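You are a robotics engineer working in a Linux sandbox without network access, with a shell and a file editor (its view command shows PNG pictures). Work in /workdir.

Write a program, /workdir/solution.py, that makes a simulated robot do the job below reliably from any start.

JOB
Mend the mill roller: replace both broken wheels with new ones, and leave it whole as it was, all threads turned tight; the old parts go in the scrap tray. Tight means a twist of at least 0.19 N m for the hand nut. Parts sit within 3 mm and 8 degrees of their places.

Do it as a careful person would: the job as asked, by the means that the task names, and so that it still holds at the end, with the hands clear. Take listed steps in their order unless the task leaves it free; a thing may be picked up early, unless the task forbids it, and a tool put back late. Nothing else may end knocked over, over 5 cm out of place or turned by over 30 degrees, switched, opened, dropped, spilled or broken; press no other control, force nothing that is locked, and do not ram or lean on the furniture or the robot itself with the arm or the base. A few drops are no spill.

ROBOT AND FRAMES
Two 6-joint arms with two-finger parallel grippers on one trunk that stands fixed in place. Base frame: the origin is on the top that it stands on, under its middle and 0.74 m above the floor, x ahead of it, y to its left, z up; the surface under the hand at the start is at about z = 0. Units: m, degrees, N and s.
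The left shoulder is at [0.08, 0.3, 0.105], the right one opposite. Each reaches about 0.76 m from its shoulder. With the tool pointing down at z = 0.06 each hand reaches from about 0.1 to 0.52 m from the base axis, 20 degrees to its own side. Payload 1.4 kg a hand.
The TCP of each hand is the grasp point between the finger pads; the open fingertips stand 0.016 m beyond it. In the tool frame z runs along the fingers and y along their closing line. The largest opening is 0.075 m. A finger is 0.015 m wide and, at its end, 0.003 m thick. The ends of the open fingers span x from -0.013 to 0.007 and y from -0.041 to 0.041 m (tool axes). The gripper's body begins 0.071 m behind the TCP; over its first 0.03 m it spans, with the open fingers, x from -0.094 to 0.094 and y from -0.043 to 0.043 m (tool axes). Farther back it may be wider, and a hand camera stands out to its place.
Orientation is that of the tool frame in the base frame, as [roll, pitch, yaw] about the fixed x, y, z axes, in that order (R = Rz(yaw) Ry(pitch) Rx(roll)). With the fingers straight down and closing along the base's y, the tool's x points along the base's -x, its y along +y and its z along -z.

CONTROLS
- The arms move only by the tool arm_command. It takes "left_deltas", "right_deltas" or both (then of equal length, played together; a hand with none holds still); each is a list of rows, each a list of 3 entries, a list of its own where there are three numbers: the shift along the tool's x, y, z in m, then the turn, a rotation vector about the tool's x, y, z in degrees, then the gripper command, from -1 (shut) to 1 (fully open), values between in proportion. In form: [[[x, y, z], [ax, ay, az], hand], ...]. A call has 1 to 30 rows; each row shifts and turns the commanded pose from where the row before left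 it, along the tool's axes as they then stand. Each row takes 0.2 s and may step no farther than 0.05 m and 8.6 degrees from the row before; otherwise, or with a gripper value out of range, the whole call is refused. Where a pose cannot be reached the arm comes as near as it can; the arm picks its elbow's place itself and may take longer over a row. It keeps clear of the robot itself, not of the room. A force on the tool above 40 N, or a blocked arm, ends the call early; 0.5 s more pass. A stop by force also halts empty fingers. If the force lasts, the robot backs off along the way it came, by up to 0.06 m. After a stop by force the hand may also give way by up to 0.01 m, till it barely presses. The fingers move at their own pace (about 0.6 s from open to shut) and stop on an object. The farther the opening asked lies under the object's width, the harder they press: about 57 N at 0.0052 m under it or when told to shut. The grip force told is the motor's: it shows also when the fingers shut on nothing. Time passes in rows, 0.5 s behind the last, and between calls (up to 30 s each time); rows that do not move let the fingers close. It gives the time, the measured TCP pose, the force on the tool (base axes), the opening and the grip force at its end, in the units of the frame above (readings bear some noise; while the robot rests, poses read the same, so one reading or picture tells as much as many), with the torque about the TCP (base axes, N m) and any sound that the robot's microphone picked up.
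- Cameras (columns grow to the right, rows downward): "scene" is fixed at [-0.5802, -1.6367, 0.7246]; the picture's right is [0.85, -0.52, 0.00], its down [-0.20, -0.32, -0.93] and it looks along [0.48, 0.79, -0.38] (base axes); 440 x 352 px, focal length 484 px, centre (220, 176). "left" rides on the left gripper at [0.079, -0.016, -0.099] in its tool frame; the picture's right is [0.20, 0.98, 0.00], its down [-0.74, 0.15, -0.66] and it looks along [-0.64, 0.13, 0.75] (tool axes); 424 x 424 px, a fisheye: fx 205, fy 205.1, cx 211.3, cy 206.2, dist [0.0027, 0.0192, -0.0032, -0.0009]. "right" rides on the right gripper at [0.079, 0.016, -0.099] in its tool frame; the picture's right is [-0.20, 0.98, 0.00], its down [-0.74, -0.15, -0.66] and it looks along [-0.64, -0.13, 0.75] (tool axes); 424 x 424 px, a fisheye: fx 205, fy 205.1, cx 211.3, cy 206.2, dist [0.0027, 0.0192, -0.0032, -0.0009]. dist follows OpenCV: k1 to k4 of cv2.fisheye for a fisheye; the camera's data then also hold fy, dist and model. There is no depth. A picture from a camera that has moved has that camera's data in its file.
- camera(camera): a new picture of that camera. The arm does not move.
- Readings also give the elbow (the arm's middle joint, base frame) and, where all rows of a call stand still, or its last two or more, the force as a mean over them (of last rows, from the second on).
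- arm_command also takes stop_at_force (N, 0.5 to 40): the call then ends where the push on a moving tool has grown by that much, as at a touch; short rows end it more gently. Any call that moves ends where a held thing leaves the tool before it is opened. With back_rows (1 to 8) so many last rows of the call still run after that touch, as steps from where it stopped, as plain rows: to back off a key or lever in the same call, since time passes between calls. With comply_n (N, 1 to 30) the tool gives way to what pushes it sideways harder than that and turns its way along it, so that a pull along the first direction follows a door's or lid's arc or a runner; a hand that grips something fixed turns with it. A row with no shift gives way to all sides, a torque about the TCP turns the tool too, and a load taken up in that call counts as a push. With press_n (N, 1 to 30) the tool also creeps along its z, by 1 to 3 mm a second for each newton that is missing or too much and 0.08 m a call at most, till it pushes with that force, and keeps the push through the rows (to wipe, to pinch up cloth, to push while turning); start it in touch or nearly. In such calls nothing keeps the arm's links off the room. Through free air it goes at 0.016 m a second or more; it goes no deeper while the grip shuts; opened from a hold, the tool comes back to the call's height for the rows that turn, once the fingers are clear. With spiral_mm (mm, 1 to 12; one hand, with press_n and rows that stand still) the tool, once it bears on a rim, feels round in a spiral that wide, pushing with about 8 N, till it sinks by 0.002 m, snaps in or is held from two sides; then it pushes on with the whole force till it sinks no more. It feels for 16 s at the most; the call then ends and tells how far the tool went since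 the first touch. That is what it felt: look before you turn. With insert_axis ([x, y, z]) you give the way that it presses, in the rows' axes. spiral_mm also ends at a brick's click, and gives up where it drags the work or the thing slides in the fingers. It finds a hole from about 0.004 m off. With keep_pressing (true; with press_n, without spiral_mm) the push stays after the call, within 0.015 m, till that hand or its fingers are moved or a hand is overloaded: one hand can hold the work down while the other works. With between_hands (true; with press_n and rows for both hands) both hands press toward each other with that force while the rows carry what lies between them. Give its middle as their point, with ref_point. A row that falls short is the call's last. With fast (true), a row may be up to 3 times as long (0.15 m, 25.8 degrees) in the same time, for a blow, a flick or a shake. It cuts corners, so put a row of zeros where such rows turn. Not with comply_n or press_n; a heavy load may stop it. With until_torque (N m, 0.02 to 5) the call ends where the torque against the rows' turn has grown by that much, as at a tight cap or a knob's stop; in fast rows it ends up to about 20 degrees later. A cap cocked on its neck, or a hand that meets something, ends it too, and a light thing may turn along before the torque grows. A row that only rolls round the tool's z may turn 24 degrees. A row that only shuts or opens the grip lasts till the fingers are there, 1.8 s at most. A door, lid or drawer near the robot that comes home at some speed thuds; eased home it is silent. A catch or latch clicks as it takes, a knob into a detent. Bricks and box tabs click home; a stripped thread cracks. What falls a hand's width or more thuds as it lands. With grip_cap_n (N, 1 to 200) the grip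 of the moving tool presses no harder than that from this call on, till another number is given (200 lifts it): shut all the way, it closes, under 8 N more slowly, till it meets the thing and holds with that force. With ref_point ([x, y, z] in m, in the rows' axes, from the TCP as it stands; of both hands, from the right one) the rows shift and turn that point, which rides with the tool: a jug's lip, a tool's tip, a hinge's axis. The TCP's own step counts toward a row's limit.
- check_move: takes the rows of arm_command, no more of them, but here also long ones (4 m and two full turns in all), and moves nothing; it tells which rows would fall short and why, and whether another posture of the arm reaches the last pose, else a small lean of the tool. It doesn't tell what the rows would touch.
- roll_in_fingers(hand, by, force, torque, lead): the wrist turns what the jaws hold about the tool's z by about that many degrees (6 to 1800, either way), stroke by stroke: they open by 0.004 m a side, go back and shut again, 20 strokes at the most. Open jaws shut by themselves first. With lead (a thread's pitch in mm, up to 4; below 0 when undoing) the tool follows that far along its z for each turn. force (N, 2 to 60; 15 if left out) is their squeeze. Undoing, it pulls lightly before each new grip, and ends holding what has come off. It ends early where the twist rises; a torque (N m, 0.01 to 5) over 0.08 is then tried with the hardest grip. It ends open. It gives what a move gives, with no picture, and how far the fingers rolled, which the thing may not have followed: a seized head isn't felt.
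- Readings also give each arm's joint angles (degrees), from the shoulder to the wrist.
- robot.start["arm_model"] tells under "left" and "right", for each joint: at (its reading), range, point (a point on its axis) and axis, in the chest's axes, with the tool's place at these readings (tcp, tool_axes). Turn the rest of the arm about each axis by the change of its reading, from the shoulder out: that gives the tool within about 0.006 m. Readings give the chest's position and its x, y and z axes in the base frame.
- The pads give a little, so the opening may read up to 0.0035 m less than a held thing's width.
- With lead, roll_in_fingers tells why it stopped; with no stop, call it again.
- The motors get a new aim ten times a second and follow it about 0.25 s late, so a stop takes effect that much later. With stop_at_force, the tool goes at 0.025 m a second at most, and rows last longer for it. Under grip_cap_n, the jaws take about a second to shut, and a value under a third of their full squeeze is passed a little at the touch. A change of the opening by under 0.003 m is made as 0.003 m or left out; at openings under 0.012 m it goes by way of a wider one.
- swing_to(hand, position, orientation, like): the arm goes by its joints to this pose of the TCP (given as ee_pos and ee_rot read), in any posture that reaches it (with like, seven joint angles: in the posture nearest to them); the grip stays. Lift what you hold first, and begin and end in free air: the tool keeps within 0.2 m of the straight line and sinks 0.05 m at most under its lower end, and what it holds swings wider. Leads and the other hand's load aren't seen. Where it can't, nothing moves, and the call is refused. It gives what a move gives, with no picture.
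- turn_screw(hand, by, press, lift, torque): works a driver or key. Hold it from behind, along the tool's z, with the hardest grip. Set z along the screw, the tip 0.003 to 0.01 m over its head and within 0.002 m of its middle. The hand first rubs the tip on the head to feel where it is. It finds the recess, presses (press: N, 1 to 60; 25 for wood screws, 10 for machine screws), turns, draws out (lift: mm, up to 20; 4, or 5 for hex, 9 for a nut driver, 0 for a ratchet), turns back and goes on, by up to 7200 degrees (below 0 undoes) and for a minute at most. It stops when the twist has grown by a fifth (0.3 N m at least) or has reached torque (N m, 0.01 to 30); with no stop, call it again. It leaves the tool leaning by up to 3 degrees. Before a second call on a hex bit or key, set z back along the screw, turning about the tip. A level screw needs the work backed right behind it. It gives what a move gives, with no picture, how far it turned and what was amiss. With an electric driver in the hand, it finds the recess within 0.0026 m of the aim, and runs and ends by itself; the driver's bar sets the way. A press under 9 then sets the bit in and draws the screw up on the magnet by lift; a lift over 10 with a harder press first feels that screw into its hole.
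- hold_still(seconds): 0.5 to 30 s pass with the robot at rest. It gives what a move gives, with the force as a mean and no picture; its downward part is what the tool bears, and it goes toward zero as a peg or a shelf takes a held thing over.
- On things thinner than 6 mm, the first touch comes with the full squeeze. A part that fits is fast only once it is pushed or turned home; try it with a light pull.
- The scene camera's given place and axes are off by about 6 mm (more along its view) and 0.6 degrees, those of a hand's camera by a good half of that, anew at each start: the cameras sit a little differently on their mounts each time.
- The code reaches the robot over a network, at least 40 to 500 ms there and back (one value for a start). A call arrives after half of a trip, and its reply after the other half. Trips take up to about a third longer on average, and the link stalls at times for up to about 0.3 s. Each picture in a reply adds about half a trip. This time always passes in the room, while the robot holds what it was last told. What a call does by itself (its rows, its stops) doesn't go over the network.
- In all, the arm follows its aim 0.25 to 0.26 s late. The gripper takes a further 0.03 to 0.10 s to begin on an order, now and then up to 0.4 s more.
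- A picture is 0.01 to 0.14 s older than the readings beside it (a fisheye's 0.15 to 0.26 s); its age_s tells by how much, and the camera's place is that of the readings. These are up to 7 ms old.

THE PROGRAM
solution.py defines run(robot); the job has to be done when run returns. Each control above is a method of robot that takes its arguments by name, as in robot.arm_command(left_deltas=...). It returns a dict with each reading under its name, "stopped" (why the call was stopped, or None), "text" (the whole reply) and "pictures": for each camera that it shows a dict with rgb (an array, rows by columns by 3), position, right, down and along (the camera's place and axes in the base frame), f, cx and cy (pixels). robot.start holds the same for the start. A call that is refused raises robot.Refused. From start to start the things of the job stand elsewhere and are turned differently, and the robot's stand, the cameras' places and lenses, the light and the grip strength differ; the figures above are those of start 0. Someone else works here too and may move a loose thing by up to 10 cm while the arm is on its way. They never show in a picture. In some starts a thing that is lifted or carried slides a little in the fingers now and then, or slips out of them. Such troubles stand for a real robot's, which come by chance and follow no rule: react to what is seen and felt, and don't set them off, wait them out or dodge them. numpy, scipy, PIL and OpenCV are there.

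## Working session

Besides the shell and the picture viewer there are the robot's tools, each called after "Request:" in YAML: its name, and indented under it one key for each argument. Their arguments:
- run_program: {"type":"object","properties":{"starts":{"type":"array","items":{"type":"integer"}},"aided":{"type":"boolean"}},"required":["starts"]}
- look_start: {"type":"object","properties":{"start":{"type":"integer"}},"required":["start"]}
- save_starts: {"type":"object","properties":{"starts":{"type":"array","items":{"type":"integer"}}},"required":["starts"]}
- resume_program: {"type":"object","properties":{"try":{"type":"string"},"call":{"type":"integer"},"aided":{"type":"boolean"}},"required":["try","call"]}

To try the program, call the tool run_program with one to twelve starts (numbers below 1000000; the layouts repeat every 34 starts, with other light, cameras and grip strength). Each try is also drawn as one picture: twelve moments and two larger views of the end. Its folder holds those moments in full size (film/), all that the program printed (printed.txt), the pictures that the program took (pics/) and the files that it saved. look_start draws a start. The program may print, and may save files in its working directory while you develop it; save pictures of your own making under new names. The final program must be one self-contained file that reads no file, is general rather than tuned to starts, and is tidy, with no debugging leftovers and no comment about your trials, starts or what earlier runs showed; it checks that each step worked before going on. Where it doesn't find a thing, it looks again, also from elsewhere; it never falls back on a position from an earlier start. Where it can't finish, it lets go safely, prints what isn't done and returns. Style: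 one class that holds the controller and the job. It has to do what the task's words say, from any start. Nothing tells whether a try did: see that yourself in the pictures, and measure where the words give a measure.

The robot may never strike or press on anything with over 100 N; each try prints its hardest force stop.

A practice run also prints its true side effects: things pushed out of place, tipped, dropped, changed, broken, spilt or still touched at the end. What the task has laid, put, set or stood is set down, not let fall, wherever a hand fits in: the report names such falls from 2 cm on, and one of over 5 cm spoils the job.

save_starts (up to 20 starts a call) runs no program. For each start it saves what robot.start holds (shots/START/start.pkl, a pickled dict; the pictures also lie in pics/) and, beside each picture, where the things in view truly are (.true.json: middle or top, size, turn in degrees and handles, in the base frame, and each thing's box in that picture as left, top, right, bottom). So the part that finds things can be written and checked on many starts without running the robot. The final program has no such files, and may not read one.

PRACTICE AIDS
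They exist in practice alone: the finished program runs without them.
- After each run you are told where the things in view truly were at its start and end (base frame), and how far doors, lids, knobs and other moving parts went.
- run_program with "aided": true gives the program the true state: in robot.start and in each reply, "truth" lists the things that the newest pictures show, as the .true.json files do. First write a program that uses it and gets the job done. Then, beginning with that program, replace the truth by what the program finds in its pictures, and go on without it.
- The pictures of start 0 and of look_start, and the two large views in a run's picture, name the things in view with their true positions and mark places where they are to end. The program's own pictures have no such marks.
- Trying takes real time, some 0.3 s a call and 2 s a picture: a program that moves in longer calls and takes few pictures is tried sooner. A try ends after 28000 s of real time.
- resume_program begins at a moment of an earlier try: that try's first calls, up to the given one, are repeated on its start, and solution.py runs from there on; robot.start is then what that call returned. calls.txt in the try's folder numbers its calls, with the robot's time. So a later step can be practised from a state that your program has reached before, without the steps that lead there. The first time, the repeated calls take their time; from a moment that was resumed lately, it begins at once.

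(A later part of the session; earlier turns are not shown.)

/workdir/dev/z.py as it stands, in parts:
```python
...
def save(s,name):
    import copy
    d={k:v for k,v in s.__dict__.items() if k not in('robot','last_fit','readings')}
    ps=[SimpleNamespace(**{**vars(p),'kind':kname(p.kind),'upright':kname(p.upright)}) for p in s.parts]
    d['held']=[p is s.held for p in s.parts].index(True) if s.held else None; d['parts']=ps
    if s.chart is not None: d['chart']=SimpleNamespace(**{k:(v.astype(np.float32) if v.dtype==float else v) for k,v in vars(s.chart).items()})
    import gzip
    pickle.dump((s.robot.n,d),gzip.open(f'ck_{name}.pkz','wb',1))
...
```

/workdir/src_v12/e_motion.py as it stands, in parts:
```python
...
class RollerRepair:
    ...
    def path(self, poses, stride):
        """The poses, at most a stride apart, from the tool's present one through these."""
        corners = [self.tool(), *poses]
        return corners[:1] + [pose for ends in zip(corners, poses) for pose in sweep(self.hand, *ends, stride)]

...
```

```bash
cd /workdir && cat src/b_edges.py src/c_models.py
```

```text
# ---------------------------------------------------------------- pictures and edge fitting

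def camera_pose(picture):
    axes = np.stack([picture["right"], picture["down"], picture["along"]], 1)
    return np.array(picture["position"]), Rotation.from_matrix(axes).as_matrix()


def true_mount(view, error):
    return nudged(view.mount, np.r_[view.mount[1].T @ error[11:14], error[14:17]])


def true_camera(view, error):
    return compose(true_tool(view.hand, view.q, error), true_mount(view, error))


def project(view, points):
    """Pixels of points given in the camera's axes."""
    radius = np.hypot(points[..., 0], points[..., 1]) + 1e-12
    angle = np.minimum(np.arctan2(radius, points[..., 2]), 1.4)
    bent = angle * np.polyval([*view.dist[::-1], 1.0], angle * angle)
    return view.centre + view.focal * points[..., :2] * (bent / radius)[..., None]


def pixels(view, camera, points):
    return project(view, (points - camera[0]) @ camera[1])


def sight_lines(view, camera, uv):
    offset = (np.asarray(uv, float) - view.centre) / view.focal
    bent = np.linalg.norm(offset, axis=-1, keepdims=True) + 1e-12
    angle = bent
    for _ in range(8):
        angle = bent / np.polyval([*view.dist[::-1], 1.0], angle * angle)
    return np.concatenate([offset / bent * np.sin(angle), np.cos(angle)], -1) @ camera[1].T


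def on_level(view, camera, uv, height):
    ray = sight_lines(view, camera, uv)
    return camera[0] + ray * ((height - camera[0][2]) / np.minimum(ray[..., 2:], -1e-6))


def all_pixels(view):
    return grid(np.arange(view.rgb.shape[0]), np.arange(view.rgb.shape[1]))[:, ::-1].reshape(*view.rgb.shape[:2], 2)


def lens_mask(view):
    uv = all_pixels(view)
    size = np.array(view.rgb.shape[1::-1])
    return (np.linalg.norm(uv - size / 2, axis=-1) < 0.525 * size[0]) & ((uv > 3) & (uv < size - 4)).all(-1)


def open_mask(view, error):
    """The pixels that show the room and not the hand."""
    mount = true_mount(view, error)
    rays = sight_lines(view, mount, all_pixels(view)[::4, ::4])
    hand = np.kron(rays[..., 2] < -0.6 * rays[..., 0], np.ones((4, 4))).astype(np.uint8)
    corners = np.concatenate([FINGER, FINGER * [1, 0, 1], MM * np.array([[-75, 0, -60], [6, 27, -60]])])
    for side in (-1, 1):
        uv = pixels(view, mount, (corners + [0, view.gap / 2, 0]) * [1, side, 1])
        cv2.fillConvexPoly(hand, cv2.convexHull(np.rint(uv).astype(np.int32)), 1)
    return lens_mask(view) & (cv2.dilate(hand, np.ones((5, 5), np.uint8)) == 0)


def sample(image, uv):
    height, width = image.shape[:2]
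    u, v = np.clip(uv[..., 0], 0, width - 1.001), np.clip(uv[..., 1], 0, height - 1.001)
    column, row = u.astype(int), v.astype(int)
    a, b = (u - column)[..., None], (v - row)[..., None]
    return ((image[row, column] * (1 - a) + image[row, column + 1] * a) * (1 - b)
            + (image[row + 1, column] * (1 - a) + image[row + 1, column + 1] * a) * b)


def within(mask, uv):
    column, row = np.rint(uv[..., 0]).astype(int), np.rint(uv[..., 1]).astype(int)
    inside = (column >= 0) & (row >= 0) & (column < mask.shape[1]) & (row < mask.shape[0])
    return inside & mask[row * inside, column * inside]


def edges(points, tangents, contrast, keep=True, tag=""):
    """Edge samples. Outside is to the right of the tangent as the camera sees it; contrast is
    the colour change expected from inside to outside, or zeros for any change."""
    points = np.asarray(points, float)
    keep = np.broadcast_to(keep, len(points))
    return SimpleNamespace(points=points[keep], tangents=np.broadcast_to(tangents, points.shape)[keep],
                           contrast=np.broadcast_to(contrast, points.shape)[keep],
                           tags=np.full(keep.sum(), tag, object))


def joined(*groups):
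    return SimpleNamespace(**{name: np.concatenate([getattr(group, name) for group in groups])
                              for name in ("points", "tangents", "contrast", "tags")})


def edge_pixels(view, camera, outline):
    """Where the edge samples lie in the picture, and their outward normals there."""
    uv = pixels(view, camera, outline.points)
    along = pixels(view, camera, outline.points + 1e-4 * outline.tangents) - uv
    along /= np.linalg.norm(along, axis=1, keepdims=True) + 1e-12
    return uv, along[:, ::-1] * [-1, 1]


def edge_strengths(view, uv, normals, contrast, steps):
    """How strongly the colour changes as expected, at each step along each normal."""
    across = normals[:, ::-1] * [1, -1]
    spots = (uv[:, None, None] + steps[None, :, None, None] * normals[:, None, None]
             + np.array([-0.7, 0, 0.7])[None, None, :, None] * across[:, None, None])
    profile = sample(view.rgb, spots).mean(2)
    slope = 2 * ndimage.gaussian_filter1d(profile, 1.2, axis=1, order=1)
    signed = (slope * contrast[:, None]).sum(-1)
    strength = np.where(contrast.any(1)[:, None], signed, np.linalg.norm(slope, axis=-1))
    return strength / (profile.mean((1, 2))[:, None] + 20)


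def match_edges(view, camera, outline, reach, usable):
    """Finds each edge sample in the picture, within reach pixels of where it is expected."""
    uv, normals = edge_pixels(view, camera, outline)
    shown = within(usable, uv)
    uv, normals = uv[shown], normals[shown]
    steps = np.arange(-reach - 2, reach + 2.01, 0.5)
    strength = edge_strengths(view, uv, normals, outline.contrast[shown], steps)
    score = strength * np.exp(-0.5 * (steps / reach) ** 2)
    score[:, :4] = score[:, -4:] = -1
    rows, best = np.arange(len(uv)), score.argmax(1)
    before, peak, after = strength[rows, best - 1], strength[rows, best], strength[rows, best + 1]
    offset = 0.5 * (before - after) / np.minimum(before - 2 * peak + after, -1e-9)
    found = (np.abs(offset) <= 1) & (peak > 0.025)
    return SimpleNamespace(points=outline.points[shown], normals=normals, tags=outline.tags[shown],
                           uv=uv + (steps[best] + 0.5 * np.clip(offset, -1, 1))[:, None] * normals,
                           weights=found * np.clip(peak / 0.08, 0, 1))


def misfit(view, camera, match):
    return ((pixels(view, camera, match.points) - match.uv) * match.normals).sum(1)


def fit_edges(sights, x, spread, reaches, prior=None):
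    """Adjusts x so that model outlines fall on the pictures' edges.

    A sight is (view, camera, outline, usable): camera(x) is the camera's pose in the model's
    frame, outline(eye) the edges seen from there, usable the pixels that may show them.
    """
    x, spread = np.array(x, float), np.asarray(spread, float)
    prior = x.copy() if prior is None else prior
    for reach in reaches:
        matches = [match_edges(view, camera(x), outline(camera(x)[0]), reach, usable)
                   for view, camera, outline, usable in sights]
        trust = np.concatenate([match.weights for match in matches])

        def misfits(y):
            return np.concatenate([misfit(view, camera(y), match)
                                   for (view, camera, _, _), match in zip(sights, matches)])

        errors = misfits(x)
        slopes = np.stack([misfits(x + step) - errors for step in 0.01 * np.diag(spread)], 1) / 0.01
        step = np.zeros(len(x))
        for scale in (0.6 * reach, 0.4 * reach, 0.25 * reach, 0.2 * reach):
            weights = trust / (1 + ((errors + slopes @ step) / scale) ** 2) / 0.5 ** 2
            stiffness = slopes.T @ (weights[:, None] * slopes) + np.eye(len(x))
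            step = -np.linalg.solve(stiffness, slopes.T @ (weights * errors) + (x - prior) / spread)
        x += step * spread
    errors = misfits(x)
    good = (np.abs(errors) < 0.7) & (trust > 0)
    tags = np.concatenate([match.tags for match in matches])
    return SimpleNamespace(x=x, good=int(good.sum()), share=good.sum() / max(len(good), 1),
                           shares={tag: good[tags == tag].mean() for tag in set(tags)},
                           spread=spread * np.sqrt(np.diag(np.linalg.inv(stiffness))), matches=matches)


def fit_pose(view, camera, outline, pose, spread, usable, reaches=(3, 2, 2)):
    """Refines the pose of one thing in one picture."""
    fit = fit_edges([(view, lambda x: compose(invert(nudged(pose, x)), camera), outline, usable)],
                    np.zeros(6), spread, reaches)
    fit.pose = nudged(pose, fit.x)
    return fit


def search_pose(view, camera, outline, pose, shifts, turns, usable, blur=1.2):
    """Of all these turns about the thing's z and shifts, the pose whose outline fits best."""
    smooth = cv2.GaussianBlur(view.rgb.astype(np.float32), (0, 0), blur)
    level = smooth.mean(2, keepdims=True) + 20
    slopes = np.dstack([np.gradient(smooth, axis=1) / level, np.gradient(smooth, axis=0) / level])
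    results = []
    for angle in turns:
        turned = pose[0], pose[1] @ about_z(angle)
        local = compose(invert(turned), camera)
        model = outline(local[0])
        normals = edge_pixels(view, local, model)[1]
        uv = pixels(view, local, model.points[None] + shifts[:, None])
        found = sample(slopes, uv)
        slope = found[..., :3] * normals[:, :1] + found[..., 3:] * normals[:, 1:]
        strength = np.where(model.contrast.any(1), (slope * model.contrast).sum(-1), np.linalg.norm(slope, axis=-1))
        scores = (np.clip(strength / 0.15, -1, 1) * within(usable, uv)).mean(1)
        results.append((scores.max(), shifted(turned, turned[1] @ shifts[scores.argmax()])))
    return max(results, key=lambda result: result[0])[1]


def best_fit(view, outline, poses, shifts, swing, spread, alike):
    """The best fit of an outline within these shifts and this swing of one of the poses.

    Of the turns at which a part looks alike, the one at which its bore fits too is taken.
    """
    poses = [search_pose(view, view.camera, outline, pose, shifts, around(swing, 3), view.usable) for pose in poses]
    return max((fit_pose(view, view.camera, outline, compose(pose, level_pose((0, 0), angle)), spread, view.usable)
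                for pose in poses for angle in alike), key=lambda fit: fit.good)


def grid(*axes):
    return np.stack(np.meshgrid(*axes, indexing="ij"), -1).reshape(-1, len(axes))


def around(span, step):
    return step * np.arange(-round(span / step), round(span / step) + 1)


# ---------------------------------------------------------------- outlines of the things

BRIGHTER = np.array([0.65, 0.6, 0.3])
LESS_GREEN = np.array([1.0, -0.7, 0.0])
LESS_BLUE = np.array([0.6, 0.2, -0.8])
LESS_PALE = np.array([0.1, -0.2, -0.95])
LESS_YELLOW = np.array([-0.3, -0.45, 0.85])
ANY_CHANGE = np.zeros(3)

PLATE = (0.07, 0.055, 0.012)
FLANGE = (0.036, 0.016)
BORE = 0.0167
NUT_SEAT = 0.1485
ROLLER_TOP = 0.176
SHAFT_TOP = 0.148
STUD_TOP = 0.158
PITCH = 0.0015
# The radius and top of the shaft, and of the spacers and the wheels that stay on it.
BARE_ROLLER = ((0.012, STUD_TOP), (0.016, 0.08), (0.029, 0.061))
TRAY = (0.08, 0.06, 0.03)
TRAY_FLOOR = 0.004
HOPPER = (0.132, 0.143)
WHEEL = SimpleNamespace(height=0.017, disc=0.0073, hub=0.0158,
                        tooth=[(21.0, -19.9), (26.8, -7.1), (28.7, -0.6), (28.8, 5.5), (21.0, 9.3)])
SPACER = SimpleNamespace(height=0.0094, radius=0.0147)
GEAR = SimpleNamespace(height=0.0147, disc=0.0091, tooth=[(25.6, -4.5), (28.1, -1.4), (28.2, 2.7), (25.7, 6.0)])
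NUT = SimpleNamespace(mean_radius=0.0212, wave=0.00267, lobes=(0.0157, 0.0261),
                      middle=0.0203, stem=0.0117, insert=0.0072)


def ring(radius, count):
    angles = np.linspace(0, 2 * np.pi, count, endpoint=False)
    radial = np.stack([np.cos(angles), np.sin(angles), 0 * angles], 1)
    return radius * radial, np.cross(UP, radial)


def polyline(corners, counts, margin=0.1):
    """Points and tangents along the stretches between consecutive corners."""
    points, tangents = [], []
    for a, b, count in zip(corners[:-1], corners[1:], counts):
        shares = np.linspace(margin, 1 - margin, count) if count > 1 else np.full(count, 0.5)
        points.append(a + shares[:, None] * (b - a))
        tangents.append(np.tile((b - a) / np.linalg.norm(b - a), (count, 1)))
    return np.concatenate(points), np.concatenate(tangents)


def rectangle(half_x, half_y, count, margin=0.1):
    corners = np.array([[1, -1, 0], [1, 1, 0], [-1, 1, 0], [-1, -1, 0], [1, -1, 0]]) * [half_x, half_y, 0]
    return polyline(corners, [count] * 4, margin)


def facing(eye, points, tangents):
    """Whether the wall under a counter-clockwise contour is turned toward the eye."""
    return ((eye - points) * np.cross(tangents, UP)).sum(1) > 0


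def on_near_side(eye, points):
    return ((eye - points)[:, :2] * points[:, :2]).sum(1) > 0


def silhouette(eye, points, tangents, bottom, top):
    """The outline of an upright prism: its foot where it faces the eye, else its top."""
    return points + np.where(facing(eye, points, tangents), bottom, top)[:, None] * UP


def behind(eye, points, radius, bottom, top, centre=(0.0, 0.0)):
    """Whether an upright cylinder stands between the eye and each point."""
    start, way = points[:, :2] - centre, eye - points
    rise = np.where(np.abs(way[:, 2]) < 1e-6, 1e-6, way[:, 2])
    ends = np.sort(np.clip((np.array([[bottom], [top]]) - points[:, 2]) / rise, 0, 1), axis=0)
    nearest = np.clip(-(start * way[:, :2]).sum(1) / ((way[:, :2] ** 2).sum(1) + 1e-12), *ends)
    return (ends[1] > ends[0]) & (np.linalg.norm(start + nearest[:, None] * way[:, :2], axis=1) < radius)


def finger_outline(eye):
    groups = []
    for side in (-1, 1):
        points, tangents = polyline((FINGER + [0, FULL_GAP / 2, 0]) * [1, side, 1], (16, 2, 1, 7, 12))
        groups.append(edges(points, -side * tangents, BRIGHTER, points[:, 2] > -0.032 - (points[:, 0] > 0)))
    return joined(*groups)


def stand_outline(eye, pile_top=ROLLER_TOP):
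    """The base plate and the green flange on it."""
    points, tangents = rectangle(*PLATE[:2], 24, 0.04)
    points = silhouette(eye, points, tangents, 0, PLATE[2])
    plate = edges(points, tangents, BRIGHTER, ~behind(eye, points, 0.031, 0.02, pile_top), "plate")
    points, tangents = ring(FLANGE[0], 48)
    points = silhouette(eye, points, tangents, PLATE[2], FLANGE[1])
    return joined(plate, edges(points, tangents, LESS_GREEN, ~behind(eye, points, 0.031, 0.02, pile_top), "flange"))


def knob_contour():
    angles = np.linspace(0, 2 * np.pi, 80, endpoint=False)
    points = ring(1.0, 80)[0] * (NUT.mean_radius + NUT.wave * np.cos(5 * angles))[:, None]
    tangents = np.roll(points, -1, 0) - np.roll(points, 1, 0)
    return points, tangents / np.linalg.norm(tangents, axis=1, keepdims=True)


def nut_outline(eye):
    """The five-lobed knob, with its foot at the origin and a lobe along x."""
    points, tangents = knob_contour()
    return edges(silhouette(eye, points, tangents, *NUT.lobes), tangents, LESS_BLUE,
                 facing(eye, points, tangents) == on_near_side(eye, points), "nut")


def prism_outline(eye, points, tangents, ends, hiders):
    """The outline of a blue prism seen from any side, where no cylinder (radius, bottom, top) overlaps it."""
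    walls = facing(eye, points, tangents)
    lines = [(points + end * UP, tangents * np.sign(eye[2] - end), walls != (side * (eye[2] - end) > 0))
             for end, side in zip(ends, (-1, 1))]
    lines += [(points + height * UP, np.outer(2 * walls - 1, UP), walls != np.roll(walls, -1))
              for height in np.linspace(*ends, 7)[1:-1]]
    groups = []
    for spots, along, keep in lines:
        overlapped = np.any([behind(eye, 2 * spots - eye, *hider) for hider in hiders], 0)
        groups.append(edges(spots, along, LESS_BLUE, keep & ~overlapped))
    return joined(*groups)


def tilted_nut_outline(eye, tilt, height):
    """The nut tilted about y, with the middle of its knob at this height over the origin."""
    axes = about_y(tilt) @ about_z(180)
    foot = height * UP - NUT.middle * axes[:, 2]
    eye = (eye - foot) @ axes
    # The knob's edge is rounded, so it looks the thinner the more its face is turned to the eye.
    steepness = abs(eye[2] - NUT.middle) / np.linalg.norm(eye - NUT.middle * UP)
    rim = NUT.middle + np.array([-0.003, 0.003]) * (1 + math.sqrt((1 - steepness) / (1 + steepness)))
    knob, tangents = knob_contour()
    insert, along = ring(NUT.insert, 16)
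    outline = joined(prism_outline(eye, 1.04 * knob, tangents, rim, [(NUT.stem, 0, NUT.middle), (0.018, *rim)]),
                     prism_outline(eye, *ring(NUT.stem, 36), (0, rim[0]), [(NUT.mean_radius, *rim)]),
                     edges(insert, -along, -LESS_BLUE, eye[2] < -0.3 * np.linalg.norm(eye)))
    return edges(foot + outline.points @ axes.T, outline.tangents @ axes.T, outline.contrast)


def toothed(tooth, count, samples):
    """The contour of count teeth, each given by its corners as (radius in mm, angle)."""
    corners = [about_z(angle + 360 * k / count)[:, 0] * radius * MM for k in range(count) for radius, angle in tooth]
    return polyline(np.array(corners + corners[:1]), samples * count, 0.25)


def bore_outline(height, contrast, samples=7):
    points, tangents = rectangle(BORE / 2, BORE / 2, samples, 0.15)
    return edges(points + height * UP, -tangents, contrast)


def wheel_outline(eye, contrast=LESS_PALE):
    """The top faces of a crusher wheel; its shiny sides take the colour of the table."""
    points, tangents = toothed(WHEEL.tooth, 8, [2, 2, 1, 3, 3])
    points = points + WHEEL.disc * UP
    teeth = edges(points, tangents, contrast, ~behind(eye, points, WHEEL.hub + MM, 0, WHEEL.height))
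    return joined(teeth, bore_outline(WHEEL.height, contrast))


def close_wheel_outline(eye):
    points, tangents = toothed(WHEEL.tooth, 8, [2, 2, 1, 3, 3])
    hub, along = ring(WHEEL.hub, 36)
    return joined(wheel_outline(eye, ANY_CHANGE),
                  edges(points, tangents, ANY_CHANGE, on_near_side(eye, points) & facing(eye, points, tangents)),
                  edges(hub + WHEEL.height * UP, along, ANY_CHANGE, ~facing(eye, hub, along)))


def upturned_wheel_outline(eye):
    points, tangents = toothed([(radius, -angle) for radius, angle in WHEEL.tooth[::-1]], 8, [3, 1, 2, 2, 3])
    return joined(edges(points + WHEEL.height * UP, tangents, LESS_PALE), bore_outline(WHEEL.height, LESS_PALE))


def broken_wheel_outline(eye):
    """Some of its teeth are missing, but its bore looks the same whichever side is up."""
    return bore_outline(WHEEL.height, ANY_CHANGE, 10)


def spacer_outline(eye, contrast=LESS_YELLOW):
    points, tangents = ring(SPACER.radius, 48)
    return joined(edges(silhouette(eye, points, tangents, 0, SPACER.height), tangents, contrast),
                  bore_outline(SPACER.height, contrast))


def gear_outline(eye, contrast=BRIGHTER, raised=0.0):
    points, tangents = toothed(GEAR.tooth, 20, [1, 1, 1, 1])
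    outer = facing(eye, points, tangents) == on_near_side(eye, points)
    return joined(edges(silhouette(eye, points, tangents, raised, raised + GEAR.disc), tangents, contrast, outer),
                  bore_outline(GEAR.height, ANY_CHANGE))
```

```bash
cd /workdir && cat src/cc_colours.py; tail -130 runs/069_start34002/calls.txt | cut -c1-150 | head -70
```

```text
# ---------------------------------------------------------------- colours and kinds of parts

def log_colours(view):
    """Per pixel the logarithms of red/green, blue/green and green."""
    rgb = cv2.GaussianBlur(view.rgb.astype(np.float32), (0, 0), 0.8) + 8
    return np.log(np.dstack([rgb[..., 0] / rgb[..., 1], rgb[..., 2] / rgb[..., 1], rgb[..., 1]]))


def wood_colour(views, error):
    """The colour of the table top, which fills most of what the camera sees steeply below it."""
    steep = [sight_lines(view, true_camera(view, error), all_pixels(view))[..., 2] < -0.7 for view in views]
    seen = np.concatenate([log_colours(view)[lens_mask(view) & mask] for view, mask in zip(views, steep)])
    colour = np.array([0.2, -0.37])
    for tolerance in (0.35, 0.2, 0.1):
        near = np.linalg.norm(seen[:, :2] - colour, axis=1) < tolerance
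        colour = np.median(seen[near, :2], axis=0) if near.any() else colour
    return colour


def tints(view, wood):
    """The picture's colours relative to the table top's, which only looks paler where it is overexposed."""
    tint = log_colours(view) - [*wood, 0]
    glare = (view.rgb[..., 1] > 245) & (view.rgb[..., 2] < 215)
    tint[glare, :2] = tint[glare, :2].clip((0, -math.inf), 0)
    table = lens_mask(view) & (np.abs(tint[..., :2]) < 0.06).all(-1)
    return tint - [0, 0, np.median(tint[table, 2]) if table.any() else 5.0]


def is_table(tint):
    red, blue, bright = np.moveaxis(tint, -1, 0)
    return (blue < 0.11) & (red - blue - 0.2 * np.maximum(bright, -0.3) < 0.19) & (red > -0.25)


def is_blue(tint):
    return tint[..., 1] - tint[..., 0] > 0.85


def is_red(tint):
    return tint[..., 0] > 0.4


def is_silver(tint):
    return (tint[..., 1] > 0.13) & (tint[..., 0] < 0.03) & (tint[..., 2] > -0.55) & ~is_blue(tint)


def is_yellow(tint):
    return (tint[..., 1] < -0.3) & (tint[..., 0] < 0.1)


def is_black(tint):
    return (tint[..., 2] < -0.6) & (tint[..., 1] > 0.1) & (tint[..., 0] < 0.05) & ~is_blue(tint)


def is_rusty(tint):
    return (tint[..., 0] > 0.12) & (tint[..., 0] < 0.35) & (tint[..., 2] < -0.4) & (tint[..., 1] < 0.12)


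def new_kind(name, colour, outline, close_outline, radius, height, width, grip, teeth, period=90, on_ledge=False,
             slack=0.004, room=0.015, tilt=0, middle=None, upturned=None):
    """outline: on the table; close_outline: before any background; width: where it is held, give or take slack;
    room: how much wider the fingers come down round it; grip: the fingertips' height above its foot;
    period: its symmetry; on_ledge: the fingertips rest on something there; upturned: its kind when upside down."""
    return SimpleNamespace(**locals(), opening=min(width + slack + room, FULL_GAP))


def resting_nut(tilt, middle, grip, period):
    """The nut as it comes to rest after a fall: tilted so far, with the middle of its knob at this height."""
    outline = partial(tilted_nut_outline, tilt=tilt, height=middle)
    return new_kind("hand nut", is_blue, outline, outline, 0.024, middle + 0.024, 0.0473, grip, 1, period,
                    on_ledge=grip == 0, tilt=tilt, middle=middle)


UPTURNED_WHEEL = new_kind("new wheel", is_silver, upturned_wheel_outline, None,
                          0.029, 0.017, 0.0555, 0.007, 8, tilt=180, middle=0.0133)
UPTURNED_GEAR = new_kind("gear", is_black, partial(gear_outline, raised=GEAR.height - GEAR.disc), None,
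                         0.0285, 0.015, 0.0552, 0.005, 20, tilt=180, middle=0.01)
NEW_WHEEL = new_kind("new wheel", is_silver, wheel_outline, close_wheel_outline,
                     0.029, 0.017, 0.0305, WHEEL.disc, 8, on_ledge=True, room=0.007, upturned=UPTURNED_WHEEL)
OLD_WHEEL = new_kind("broken wheel", is_rusty, broken_wheel_outline, close_wheel_outline,
                     0.029, 0.017, 0.0305, WHEEL.disc, 8, on_ledge=True)
FALLEN_WHEEL = new_kind("broken wheel", is_rusty, broken_wheel_outline, close_wheel_outline,
                        0.029, 0.017, 0.049, 0.0, 1, on_ledge=True, slack=0.011)
RING = new_kind("spacer", is_yellow, spacer_outline, partial(spacer_outline, contrast=ANY_CHANGE),
                0.015, 0.0098, 0.0285, 0.003, 1)
DRIVE_GEAR = new_kind("gear", is_black, gear_outline, partial(gear_outline, contrast=ANY_CHANGE),
                      0.0285, 0.015, 0.0552, 0.0025, 20, upturned=UPTURNED_GEAR)
HAND_NUT = new_kind("hand nut", is_blue, nut_outline, nut_outline, 0.024, 0.0275, 0.0473, 0.003, 5, period=72)
NUT_ON_SIDE = resting_nut(90, 0.02, 0.016, 360)
RESTING_NUTS = (resting_nut(0, NUT.middle, 0.003, 72), resting_nut(65, 0.02, 0.016, 360), NUT_ON_SIDE,
                resting_nut(180, 0.007, 0.0, 72))
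LEANS = range(-35, 45, 5)
# The parts that come off, from the top down, with the height of each one's seat.
PILE = ((HAND_NUT, NUT_SEAT), (DRIVE_GEAR, 0.133), (RING, 0.123), (OLD_WHEEL, 0.1065),
        (RING, 0.0965), (OLD_WHEEL, 0.08))


def alike_turns(kind):
    """The turns at which a part's teeth look the same, but its square bore doesn't."""
    return np.arange(0, kind.period, 360 / kind.teeth)


def new_part(kind, seat):
    """pose: of its foot, if known; exact: whether that is more than a sighting; hold: its pose in the tool."""
    return SimpleNamespace(kind=kind, upright=kind, seat=seat, pose=None, exact=True, hold=None, last_place=None,
                           times_unseen=0)


def resting_poses(kind, pose, roller):
    """How a part may lie at about this pose: by the roller, it may also lean on the plate or lie on it."""
    local = compose(invert(roller), pose)[0][:2]
    beyond, side = max(zip(np.abs(local) - PLATE[:2], (0, 1)))
    slope = PLATE[2] / (kind.radius + np.clip(beyond, 0, kind.radius))
    tilt = turn(math.degrees(math.asin(slope)) * np.cross(UP, np.sign(local[side]) * roller[1][:, side]))
    leaning, on_plate = (pose[0] + slope * kind.radius * UP, tilt @ pose[1]), shifted(pose, PLATE[2] * UP)
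    return [pose] + [leaning] * int(beyond < kind.radius + 0.008) + [on_plate] * int(beyond < 0.015)


def nut_posture(view, wood, place):
    """The kind and the pose of the resting nut whose outline lies nearest to the edge of the blue at this place."""
    blue = is_blue(tints(view, wood))
    border = all_pixels(view)[blue & ~ndimage.binary_erosion(blue) & view.usable]
    options = [(math.inf, HAND_NUT, level_pose(place))]
    shifts = MM * grid(around(15, 1.5), around(15, 1.5), [0])
    for kind in RESTING_NUTS if len(border) else ():
        turns = around(kind.period / 2, 6)
        pose = search_pose(view, view.camera, kind.outline, level_pose(place), shifts, turns, view.usable)
        pose = fit_pose(view, view.camera, kind.outline, pose, (3, 3, 1, 1, 1, 3), view.usable).pose
        camera = compose(invert(pose), view.camera)
        uv = pixels(view, camera, kind.outline(camera[0]).points)
        gaps = np.linalg.norm(uv[:, None] - border, axis=-1).clip(0, 10)
        options.append((gaps.min(0).mean() + gaps.min(1).mean(), kind if kind.tilt else HAND_NUT, levelled(pose)))
    return min(options, key=lambda option: option[0])[1:]


def disc_posture(view, kind, poses):
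    """The kind and the pose of a wheel or gear near one of these poses: upright, unless it clearly isn't."""
    shifts = MM * grid(around(15, 1.2), around(15, 1.2), [0])
    upright, upturned = (best_fit(view, option.outline, poses, shifts, 45, (3, 3, 3, 1, 1, 3), alike_turns(kind))
                         for option in (kind, kind.upturned))
    return (kind.upturned, upturned.pose) if upturned.good > upright.good + 3 else (kind, upright.pose)


def shows_on_shaft(view, wood, kind, pose):
    """Whether a ring round the shaft, within a part at this pose, is seen to have that part's colour."""
    points = pose[0] + ring(0.0125, 32)[0] + 0.004 * UP
    points = points[~behind(view.camera[0], points, 0.0105, 0, STUD_TOP, pose[0][:2])]
    return kind.colour(sample(tints(view, wood), pixels(view, view.camera, points))).mean() > 0.25


def ways_to_hold(kind, pose, direction):
    """The (cost, heading, lean) of each way to hold a part that lies in this direction from the arm.

    What has fallen over is taken leaning far, to be tipped by leaning the other way; else it can only be moved.
    """
    if kind.tilt:
        return [(cost, yaw_of(pose) + lobe + back, lean)
                for lobe in range(0, 360, min(kind.period, 360 // kind.teeth))
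                for cost, back, lean in ((0, 0, -35), (0, 180, 45), (60, 0, 5), (60, 180, 5))]
    step = 36 if kind is HAND_NUT else 6
    first = direction + wrap(yaw_of(pose) - direction, step)
    return [(((lean - 15) / 8) ** 2, heading, lean) for heading in first + around(108, step) for lean in LEANS]


def grasp(kind, pose, heading, lean):
    """The tool pose that holds a part resting at this pose; the nut's widest place isn't its middle."""
    axes, slant = attitude(heading, lean), math.sin(math.radians(lean))
    along_lobe = math.cos(math.radians(5 * (heading - yaw_of(pose))))
    ahead = 0.005 * along_lobe - 0.002 if kind is HAND_NUT else 0.0
    if kind.tilt:
        ahead = 0.007 * (slant - (kind.colour is is_blue) * along_lobe * math.cos(math.radians(kind.tilt)))
    tips = about_z(heading) @ [ahead, 0, kind.grip + FINGER[2, 0] * abs(slant)]
    return compose((pose[0], pose[1] @ about_z(-yaw_of(pose))), (tips - TIP * axes[:, 2], axes))


def tipped(kind, hold, lean):
    """The kind and hold of what has fallen over, as it will stand on its edge when the hand leans the other way."""
    standing_disc = SimpleNamespace(**{**vars(kind), "tilt": 90, "middle": kind.radius})
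    on_edge, outward = (NUT_ON_SIDE, 45) if kind.colour is is_blue else (standing_disc, 55)
    axes = (attitude(0, outward) if lean < 0 else attitude(180, -35)).T
    return on_edge, (hold[0] + kind.middle * hold[1][:, 2] - on_edge.middle * axes[:, 2], axes)
672 1473.0 s arm_command
673 1474.3 s arm_command
674 1474.8 s camera
675 1481.7 s arm_command
676 1482.1 s camera
677 1485.2 s arm_command
678 1485.6 s camera
679 1488.7 s arm_command
680 1489.1 s camera
681 1494.4 s arm_command
682 1494.9 s camera
683 1502.4 s arm_command
684 1502.8 s camera
685 1504.8 s arm_command
686 1508.0 s arm_command
687 1508.4 s camera
688 1512.4 s arm_command
689 1513.7 s arm_command
690 1518.0 s arm_command
691 1518.4 s camera
692 1521.1 s arm_command
693 1521.5 s camera
694 1526.4 s arm_command
695 1526.8 s camera
696 1530.0 s arm_command
697 1530.5 s camera
698 1533.4 s arm_command
699 1533.8 s camera
700 1536.8 s arm_command
701 1537.2 s camera
702 1540.3 s arm_command
703 1540.7 s camera
704 1545.0 s arm_command
705 1545.4 s camera
706 1553.7 s arm_command
707 1555.2 s arm_command
708 1555.7 s camera
709 1563.8 s arm_command
710 1565.1 s arm_command
711 1565.6 s camera
712 1572.3 s arm_command
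713 1572.8 s camera
714 1575.7 s arm_command
715 1576.2 s camera
716 1579.2 s arm_command
717 1579.5 s camera
718 1584.9 s arm_command
719 1585.3 s camera
720 1592.8 s arm_command
721 1593.3 s camera
722 1595.1 s arm_command
723 1598.4 s arm_command
724 1598.8 s camera
725 1602.9 s arm_command
726 1604.5 s arm_command
727 1608.6 s arm_command
728 1609.0 s camera
729 1611.7 s arm_command
730 1612.1 s camera
731 1616.9 s arm_command
732 1617.4 s camera
733 1620.5 s arm_command
734 1620.9 s camera
735 1623.8 s arm_command
736 1624.2 s camera
737 1627.3 s arm_command
738 1627.7 s camera
739 1630.7 s arm_command
740 1631.2 s camera
741 1635.5 s arm_command
```

```bash
cd /workdir && cat > /tmp/mont.py <<'E'
import sys,glob,os
from PIL import Image, ImageDraw
d=sys.argv[1]; a,b=int(sys.argv[2]),int(sys.argv[3]); s=int(sys.argv[4]) if len(sys.argv)>4 else 212
fs=sorted([f for f in glob.glob(d+'/pics/*.png') if a<=int(os.path.basename(f).split('_')[0])<=b], key=lambda f:int(os.path.basename(f).split('_')[0]))
cols=min(len(fs),1696//s); rows=(len(fs)+cols-1)//cols
im=Image.new('RGB',(cols*s,rows*s))
for i,f in enumerate(fs):
    t=Image.open(f).convert('RGB').resize((s,s)); ImageDraw.Draw(t).text((3,3),os.path.basename(f)[:-4],fill=(255,255,0))
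    im.paste(t,(i%cols*s,i//cols*s))
im.save('pics/m.png'); print(len(fs))
E
python3 /tmp/mont.py runs/069_start34002 470 600; cat dev/z.py; cat dev/z1.py; cat dev/r2.py; cat mk.sh
```

```text
51
import traceback, functools
def instrument():
    C=RollerRepair
    def wrap_(name,after):
        f=getattr(C,name)
        @functools.wraps(f)
        def g(self,*a,**k):
            r=f(self,*a,**k); after(self,r,*a,**k); return r
        setattr(C,name,g)
    def T(s): return '%4d %4.0fs'%(s.robot.n,s.readings.get('time_s',0))
    def P(p): return '(%.1f %.1f %.1f|%.1f t%.1f)'%(*(p[0]/MM),yaw_of(p),tilt_of(p)) if p is not None else None
    def log(*a): print(*a,file=LOG,flush=True)
    def ex(s,r,view,o,poses,span,swing,*a):
        pose=poses[0]
        kind=[k for k in KINDS.values() if o in (k.outline,k.close_outline)][0]
        f=max(FITS[-len(poses)*(len(a[1]) if len(a)>1 else 1):],key=lambda f:f.good); del FITS[:]; log(T(s),'examine#%d'%len(EX),kname(kind),'HELD' if s.held else 'exp',P(pose),'got',P(f.pose),'share %.2f good %d'%(f.share,f.good),'' if r is not None else 'REJECT')
        v=SimpleNamespace(**vars(view)); EX.append((v,kname(kind),pose,bool(s.held),swing,f.pose))
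    wrap_('examine',ex)
    wrap_('calibrate',lambda s,r,*a:log(T(s),'calibrate',r,s.hand,P(s.roller),s.arm.error.round(1)))
    wrap_('seen_on_shaft',lambda s,r,p:log(T(s),'on shaft',p.kind.name,P(r)))
    wrap_('survey',lambda s,r,*a:log(T(s),'survey tray',P(s.tray)))
    f2=C.find
    def find(s,p):
        was=p.pose; f2(s,p)
        if was is None: log(T(s),'find',p.kind.name,P(p.pose))
    C.find=find
    wrap_('best_grasp',lambda s,r,p,m:log(T(s),'grasp',p.kind.name,'roll %.0f lean %d'%(wrap(r[0]-azimuth(s.hand,p.pose[0])),r[1])))
    wrap_('nut_range',lambda s,r:log(T(s),'nut range',r[0],np.array(r[1:])-azimuth(s.hand,s.roller[0])))
    wrap_('take',lambda s,r,p:log(T(s),'take gap %.1f'%(s.read('finger_gap')/MM),'at',P(p.pose),'hold',p.hold[0]/MM))
    wrap_('press',lambda s,r,*a,**k:log(T(s),'press',a,{x:y for x,y in k.items() if x!='poses'},P(compose(s.tool(),s.held.hold)) if s.held else '',s.read('force')))
    f1=C.lose
    def lose(s,p,how):
        if s.held: log(T(s),'SLIP',s.held.kind.name,P(compose(s.tool(),s.held.hold)))
        f1(s,p,how)
    C.lose=lose
    wrap_('turn_nut',lambda s,r,n,a,**k:log(T(s),'turn %.0f'%a,P(n.pose),'T %.2f'%s.read('ft_torque')[2],s.read('force'),(r or '')[28:60]))
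    wrap_('nut_is_free',lambda s,r:r and log(T(s),'nut free'))
    f0=C.send
    def send(s,*a,**k):
        r=f0(s,*a,**k)
        if r and 'torque' not in r: log(T(s),'STOP',r[:110],P(s.tool()))
        for key in s.readings:
            if 'out of reach' in key: log(T(s),'OOR',str(s.readings[key])[:120],P(s.tool()))
        snd=[l[:100] for l in s.readings['text'].split('\n') if any(w in l for w in('sound','heard','thud','click','crack'))]
        if snd: log(T(s),snd)
        return r
    C.send=send
    for n in ('remove','mount'):
        def mk(n):
            f=getattr(C,n)
            def g(s,p):
                i=[q is p for q in s.parts].index(True); log(T(s),'==',n,p.kind.name,i); save(s,'%s%d_%d'%(n,i,s.robot.n))
                try: return f(s,p)
                except InterruptedError as e: log(T(s),'TROUBLE',e); raise
            setattr(C,n,g)
        mk(n)
def kname(k): return k.name+(' %d'%k.tilt if k.tilt else '')+(' F' if k is FALLEN_WHEEL else '')
KINDS={kname(k):k for k in (NEW_WHEEL,OLD_WHEEL,FALLEN_WHEEL,RING,DRIVE_GEAR,HAND_NUT,UPTURNED_GEAR,UPTURNED_WHEEL,*RESTING_NUTS[1:])}
def save(s,name):
    import copy
    d={k:v for k,v in s.__dict__.items() if k not in('robot','last_fit','readings')}
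    ps=[SimpleNamespace(**{**vars(p),'kind':kname(p.kind),'upright':kname(p.upright)}) for p in s.parts]
    d['held']=[p is s.held for p in s.parts].index(True) if s.held else None; d['parts']=ps
    if s.chart is not None: d['chart']=SimpleNamespace(**{k:(v.astype(np.float32) if v.dtype==float else v) for k,v in vars(s.chart).items()})
    import gzip
    pickle.dump((s.robot.n,d),gzip.open(f'ck_{name}.pkz','wb',1))
def revive(robot,path):
    import gzip
    n,d=pickle.load(gzip.open(path,'rb')); job=RollerRepair.__new__(RollerRepair); job.__dict__.update(d)
    for p in job.parts: p.upright=KINDS[getattr(p,'upright',p.kind)]; p.kind=KINDS[p.kind]; p.__dict__.setdefault("times_unseen",0)
    job.held=None if d['held'] is None else job.parts[d['held']]
    job.robot=Logged(robot,n); job.readings=robot.start; job.__dict__.setdefault('hopper',None); job.__dict__.setdefault('knocks',0)
    return job
def finish(job):
    save(job,'end'); pickle.dump(EX,open('ex.pkl','wb'))
    pickle.dump([{k:v for k,v in d.items() if k not in('pictures',)} for d in job.robot.log],open('log.pkl','wb'))
FITS=[]
_fp=fit_pose
def fit_pose(*a,**k):
    FITS.append(_fp(*a,**k)); return FITS[-1]
EX=[]; LOG=open('trace.txt','w')
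instrument()
def run(robot):
    job=RollerRepair(Logged(robot))
    try: job.mend()
    except Exception: print(traceback.format_exc()[-600:])
    finally: finish(job)
def run(robot):
    job=revive(robot,CK)
    try:
        part=job.parts[PART]
        print(job.persist(partial(getattr(job,STEP),part)), job.persist(job.withdraw))
    except Exception: print(traceback.format_exc()[-900:])
    finally: finish(job)
#!/bin/bash
cd /workdir; cat src/*.py dev/harness.py "$@" > solution.py; python3 -m py_compile solution.py
```

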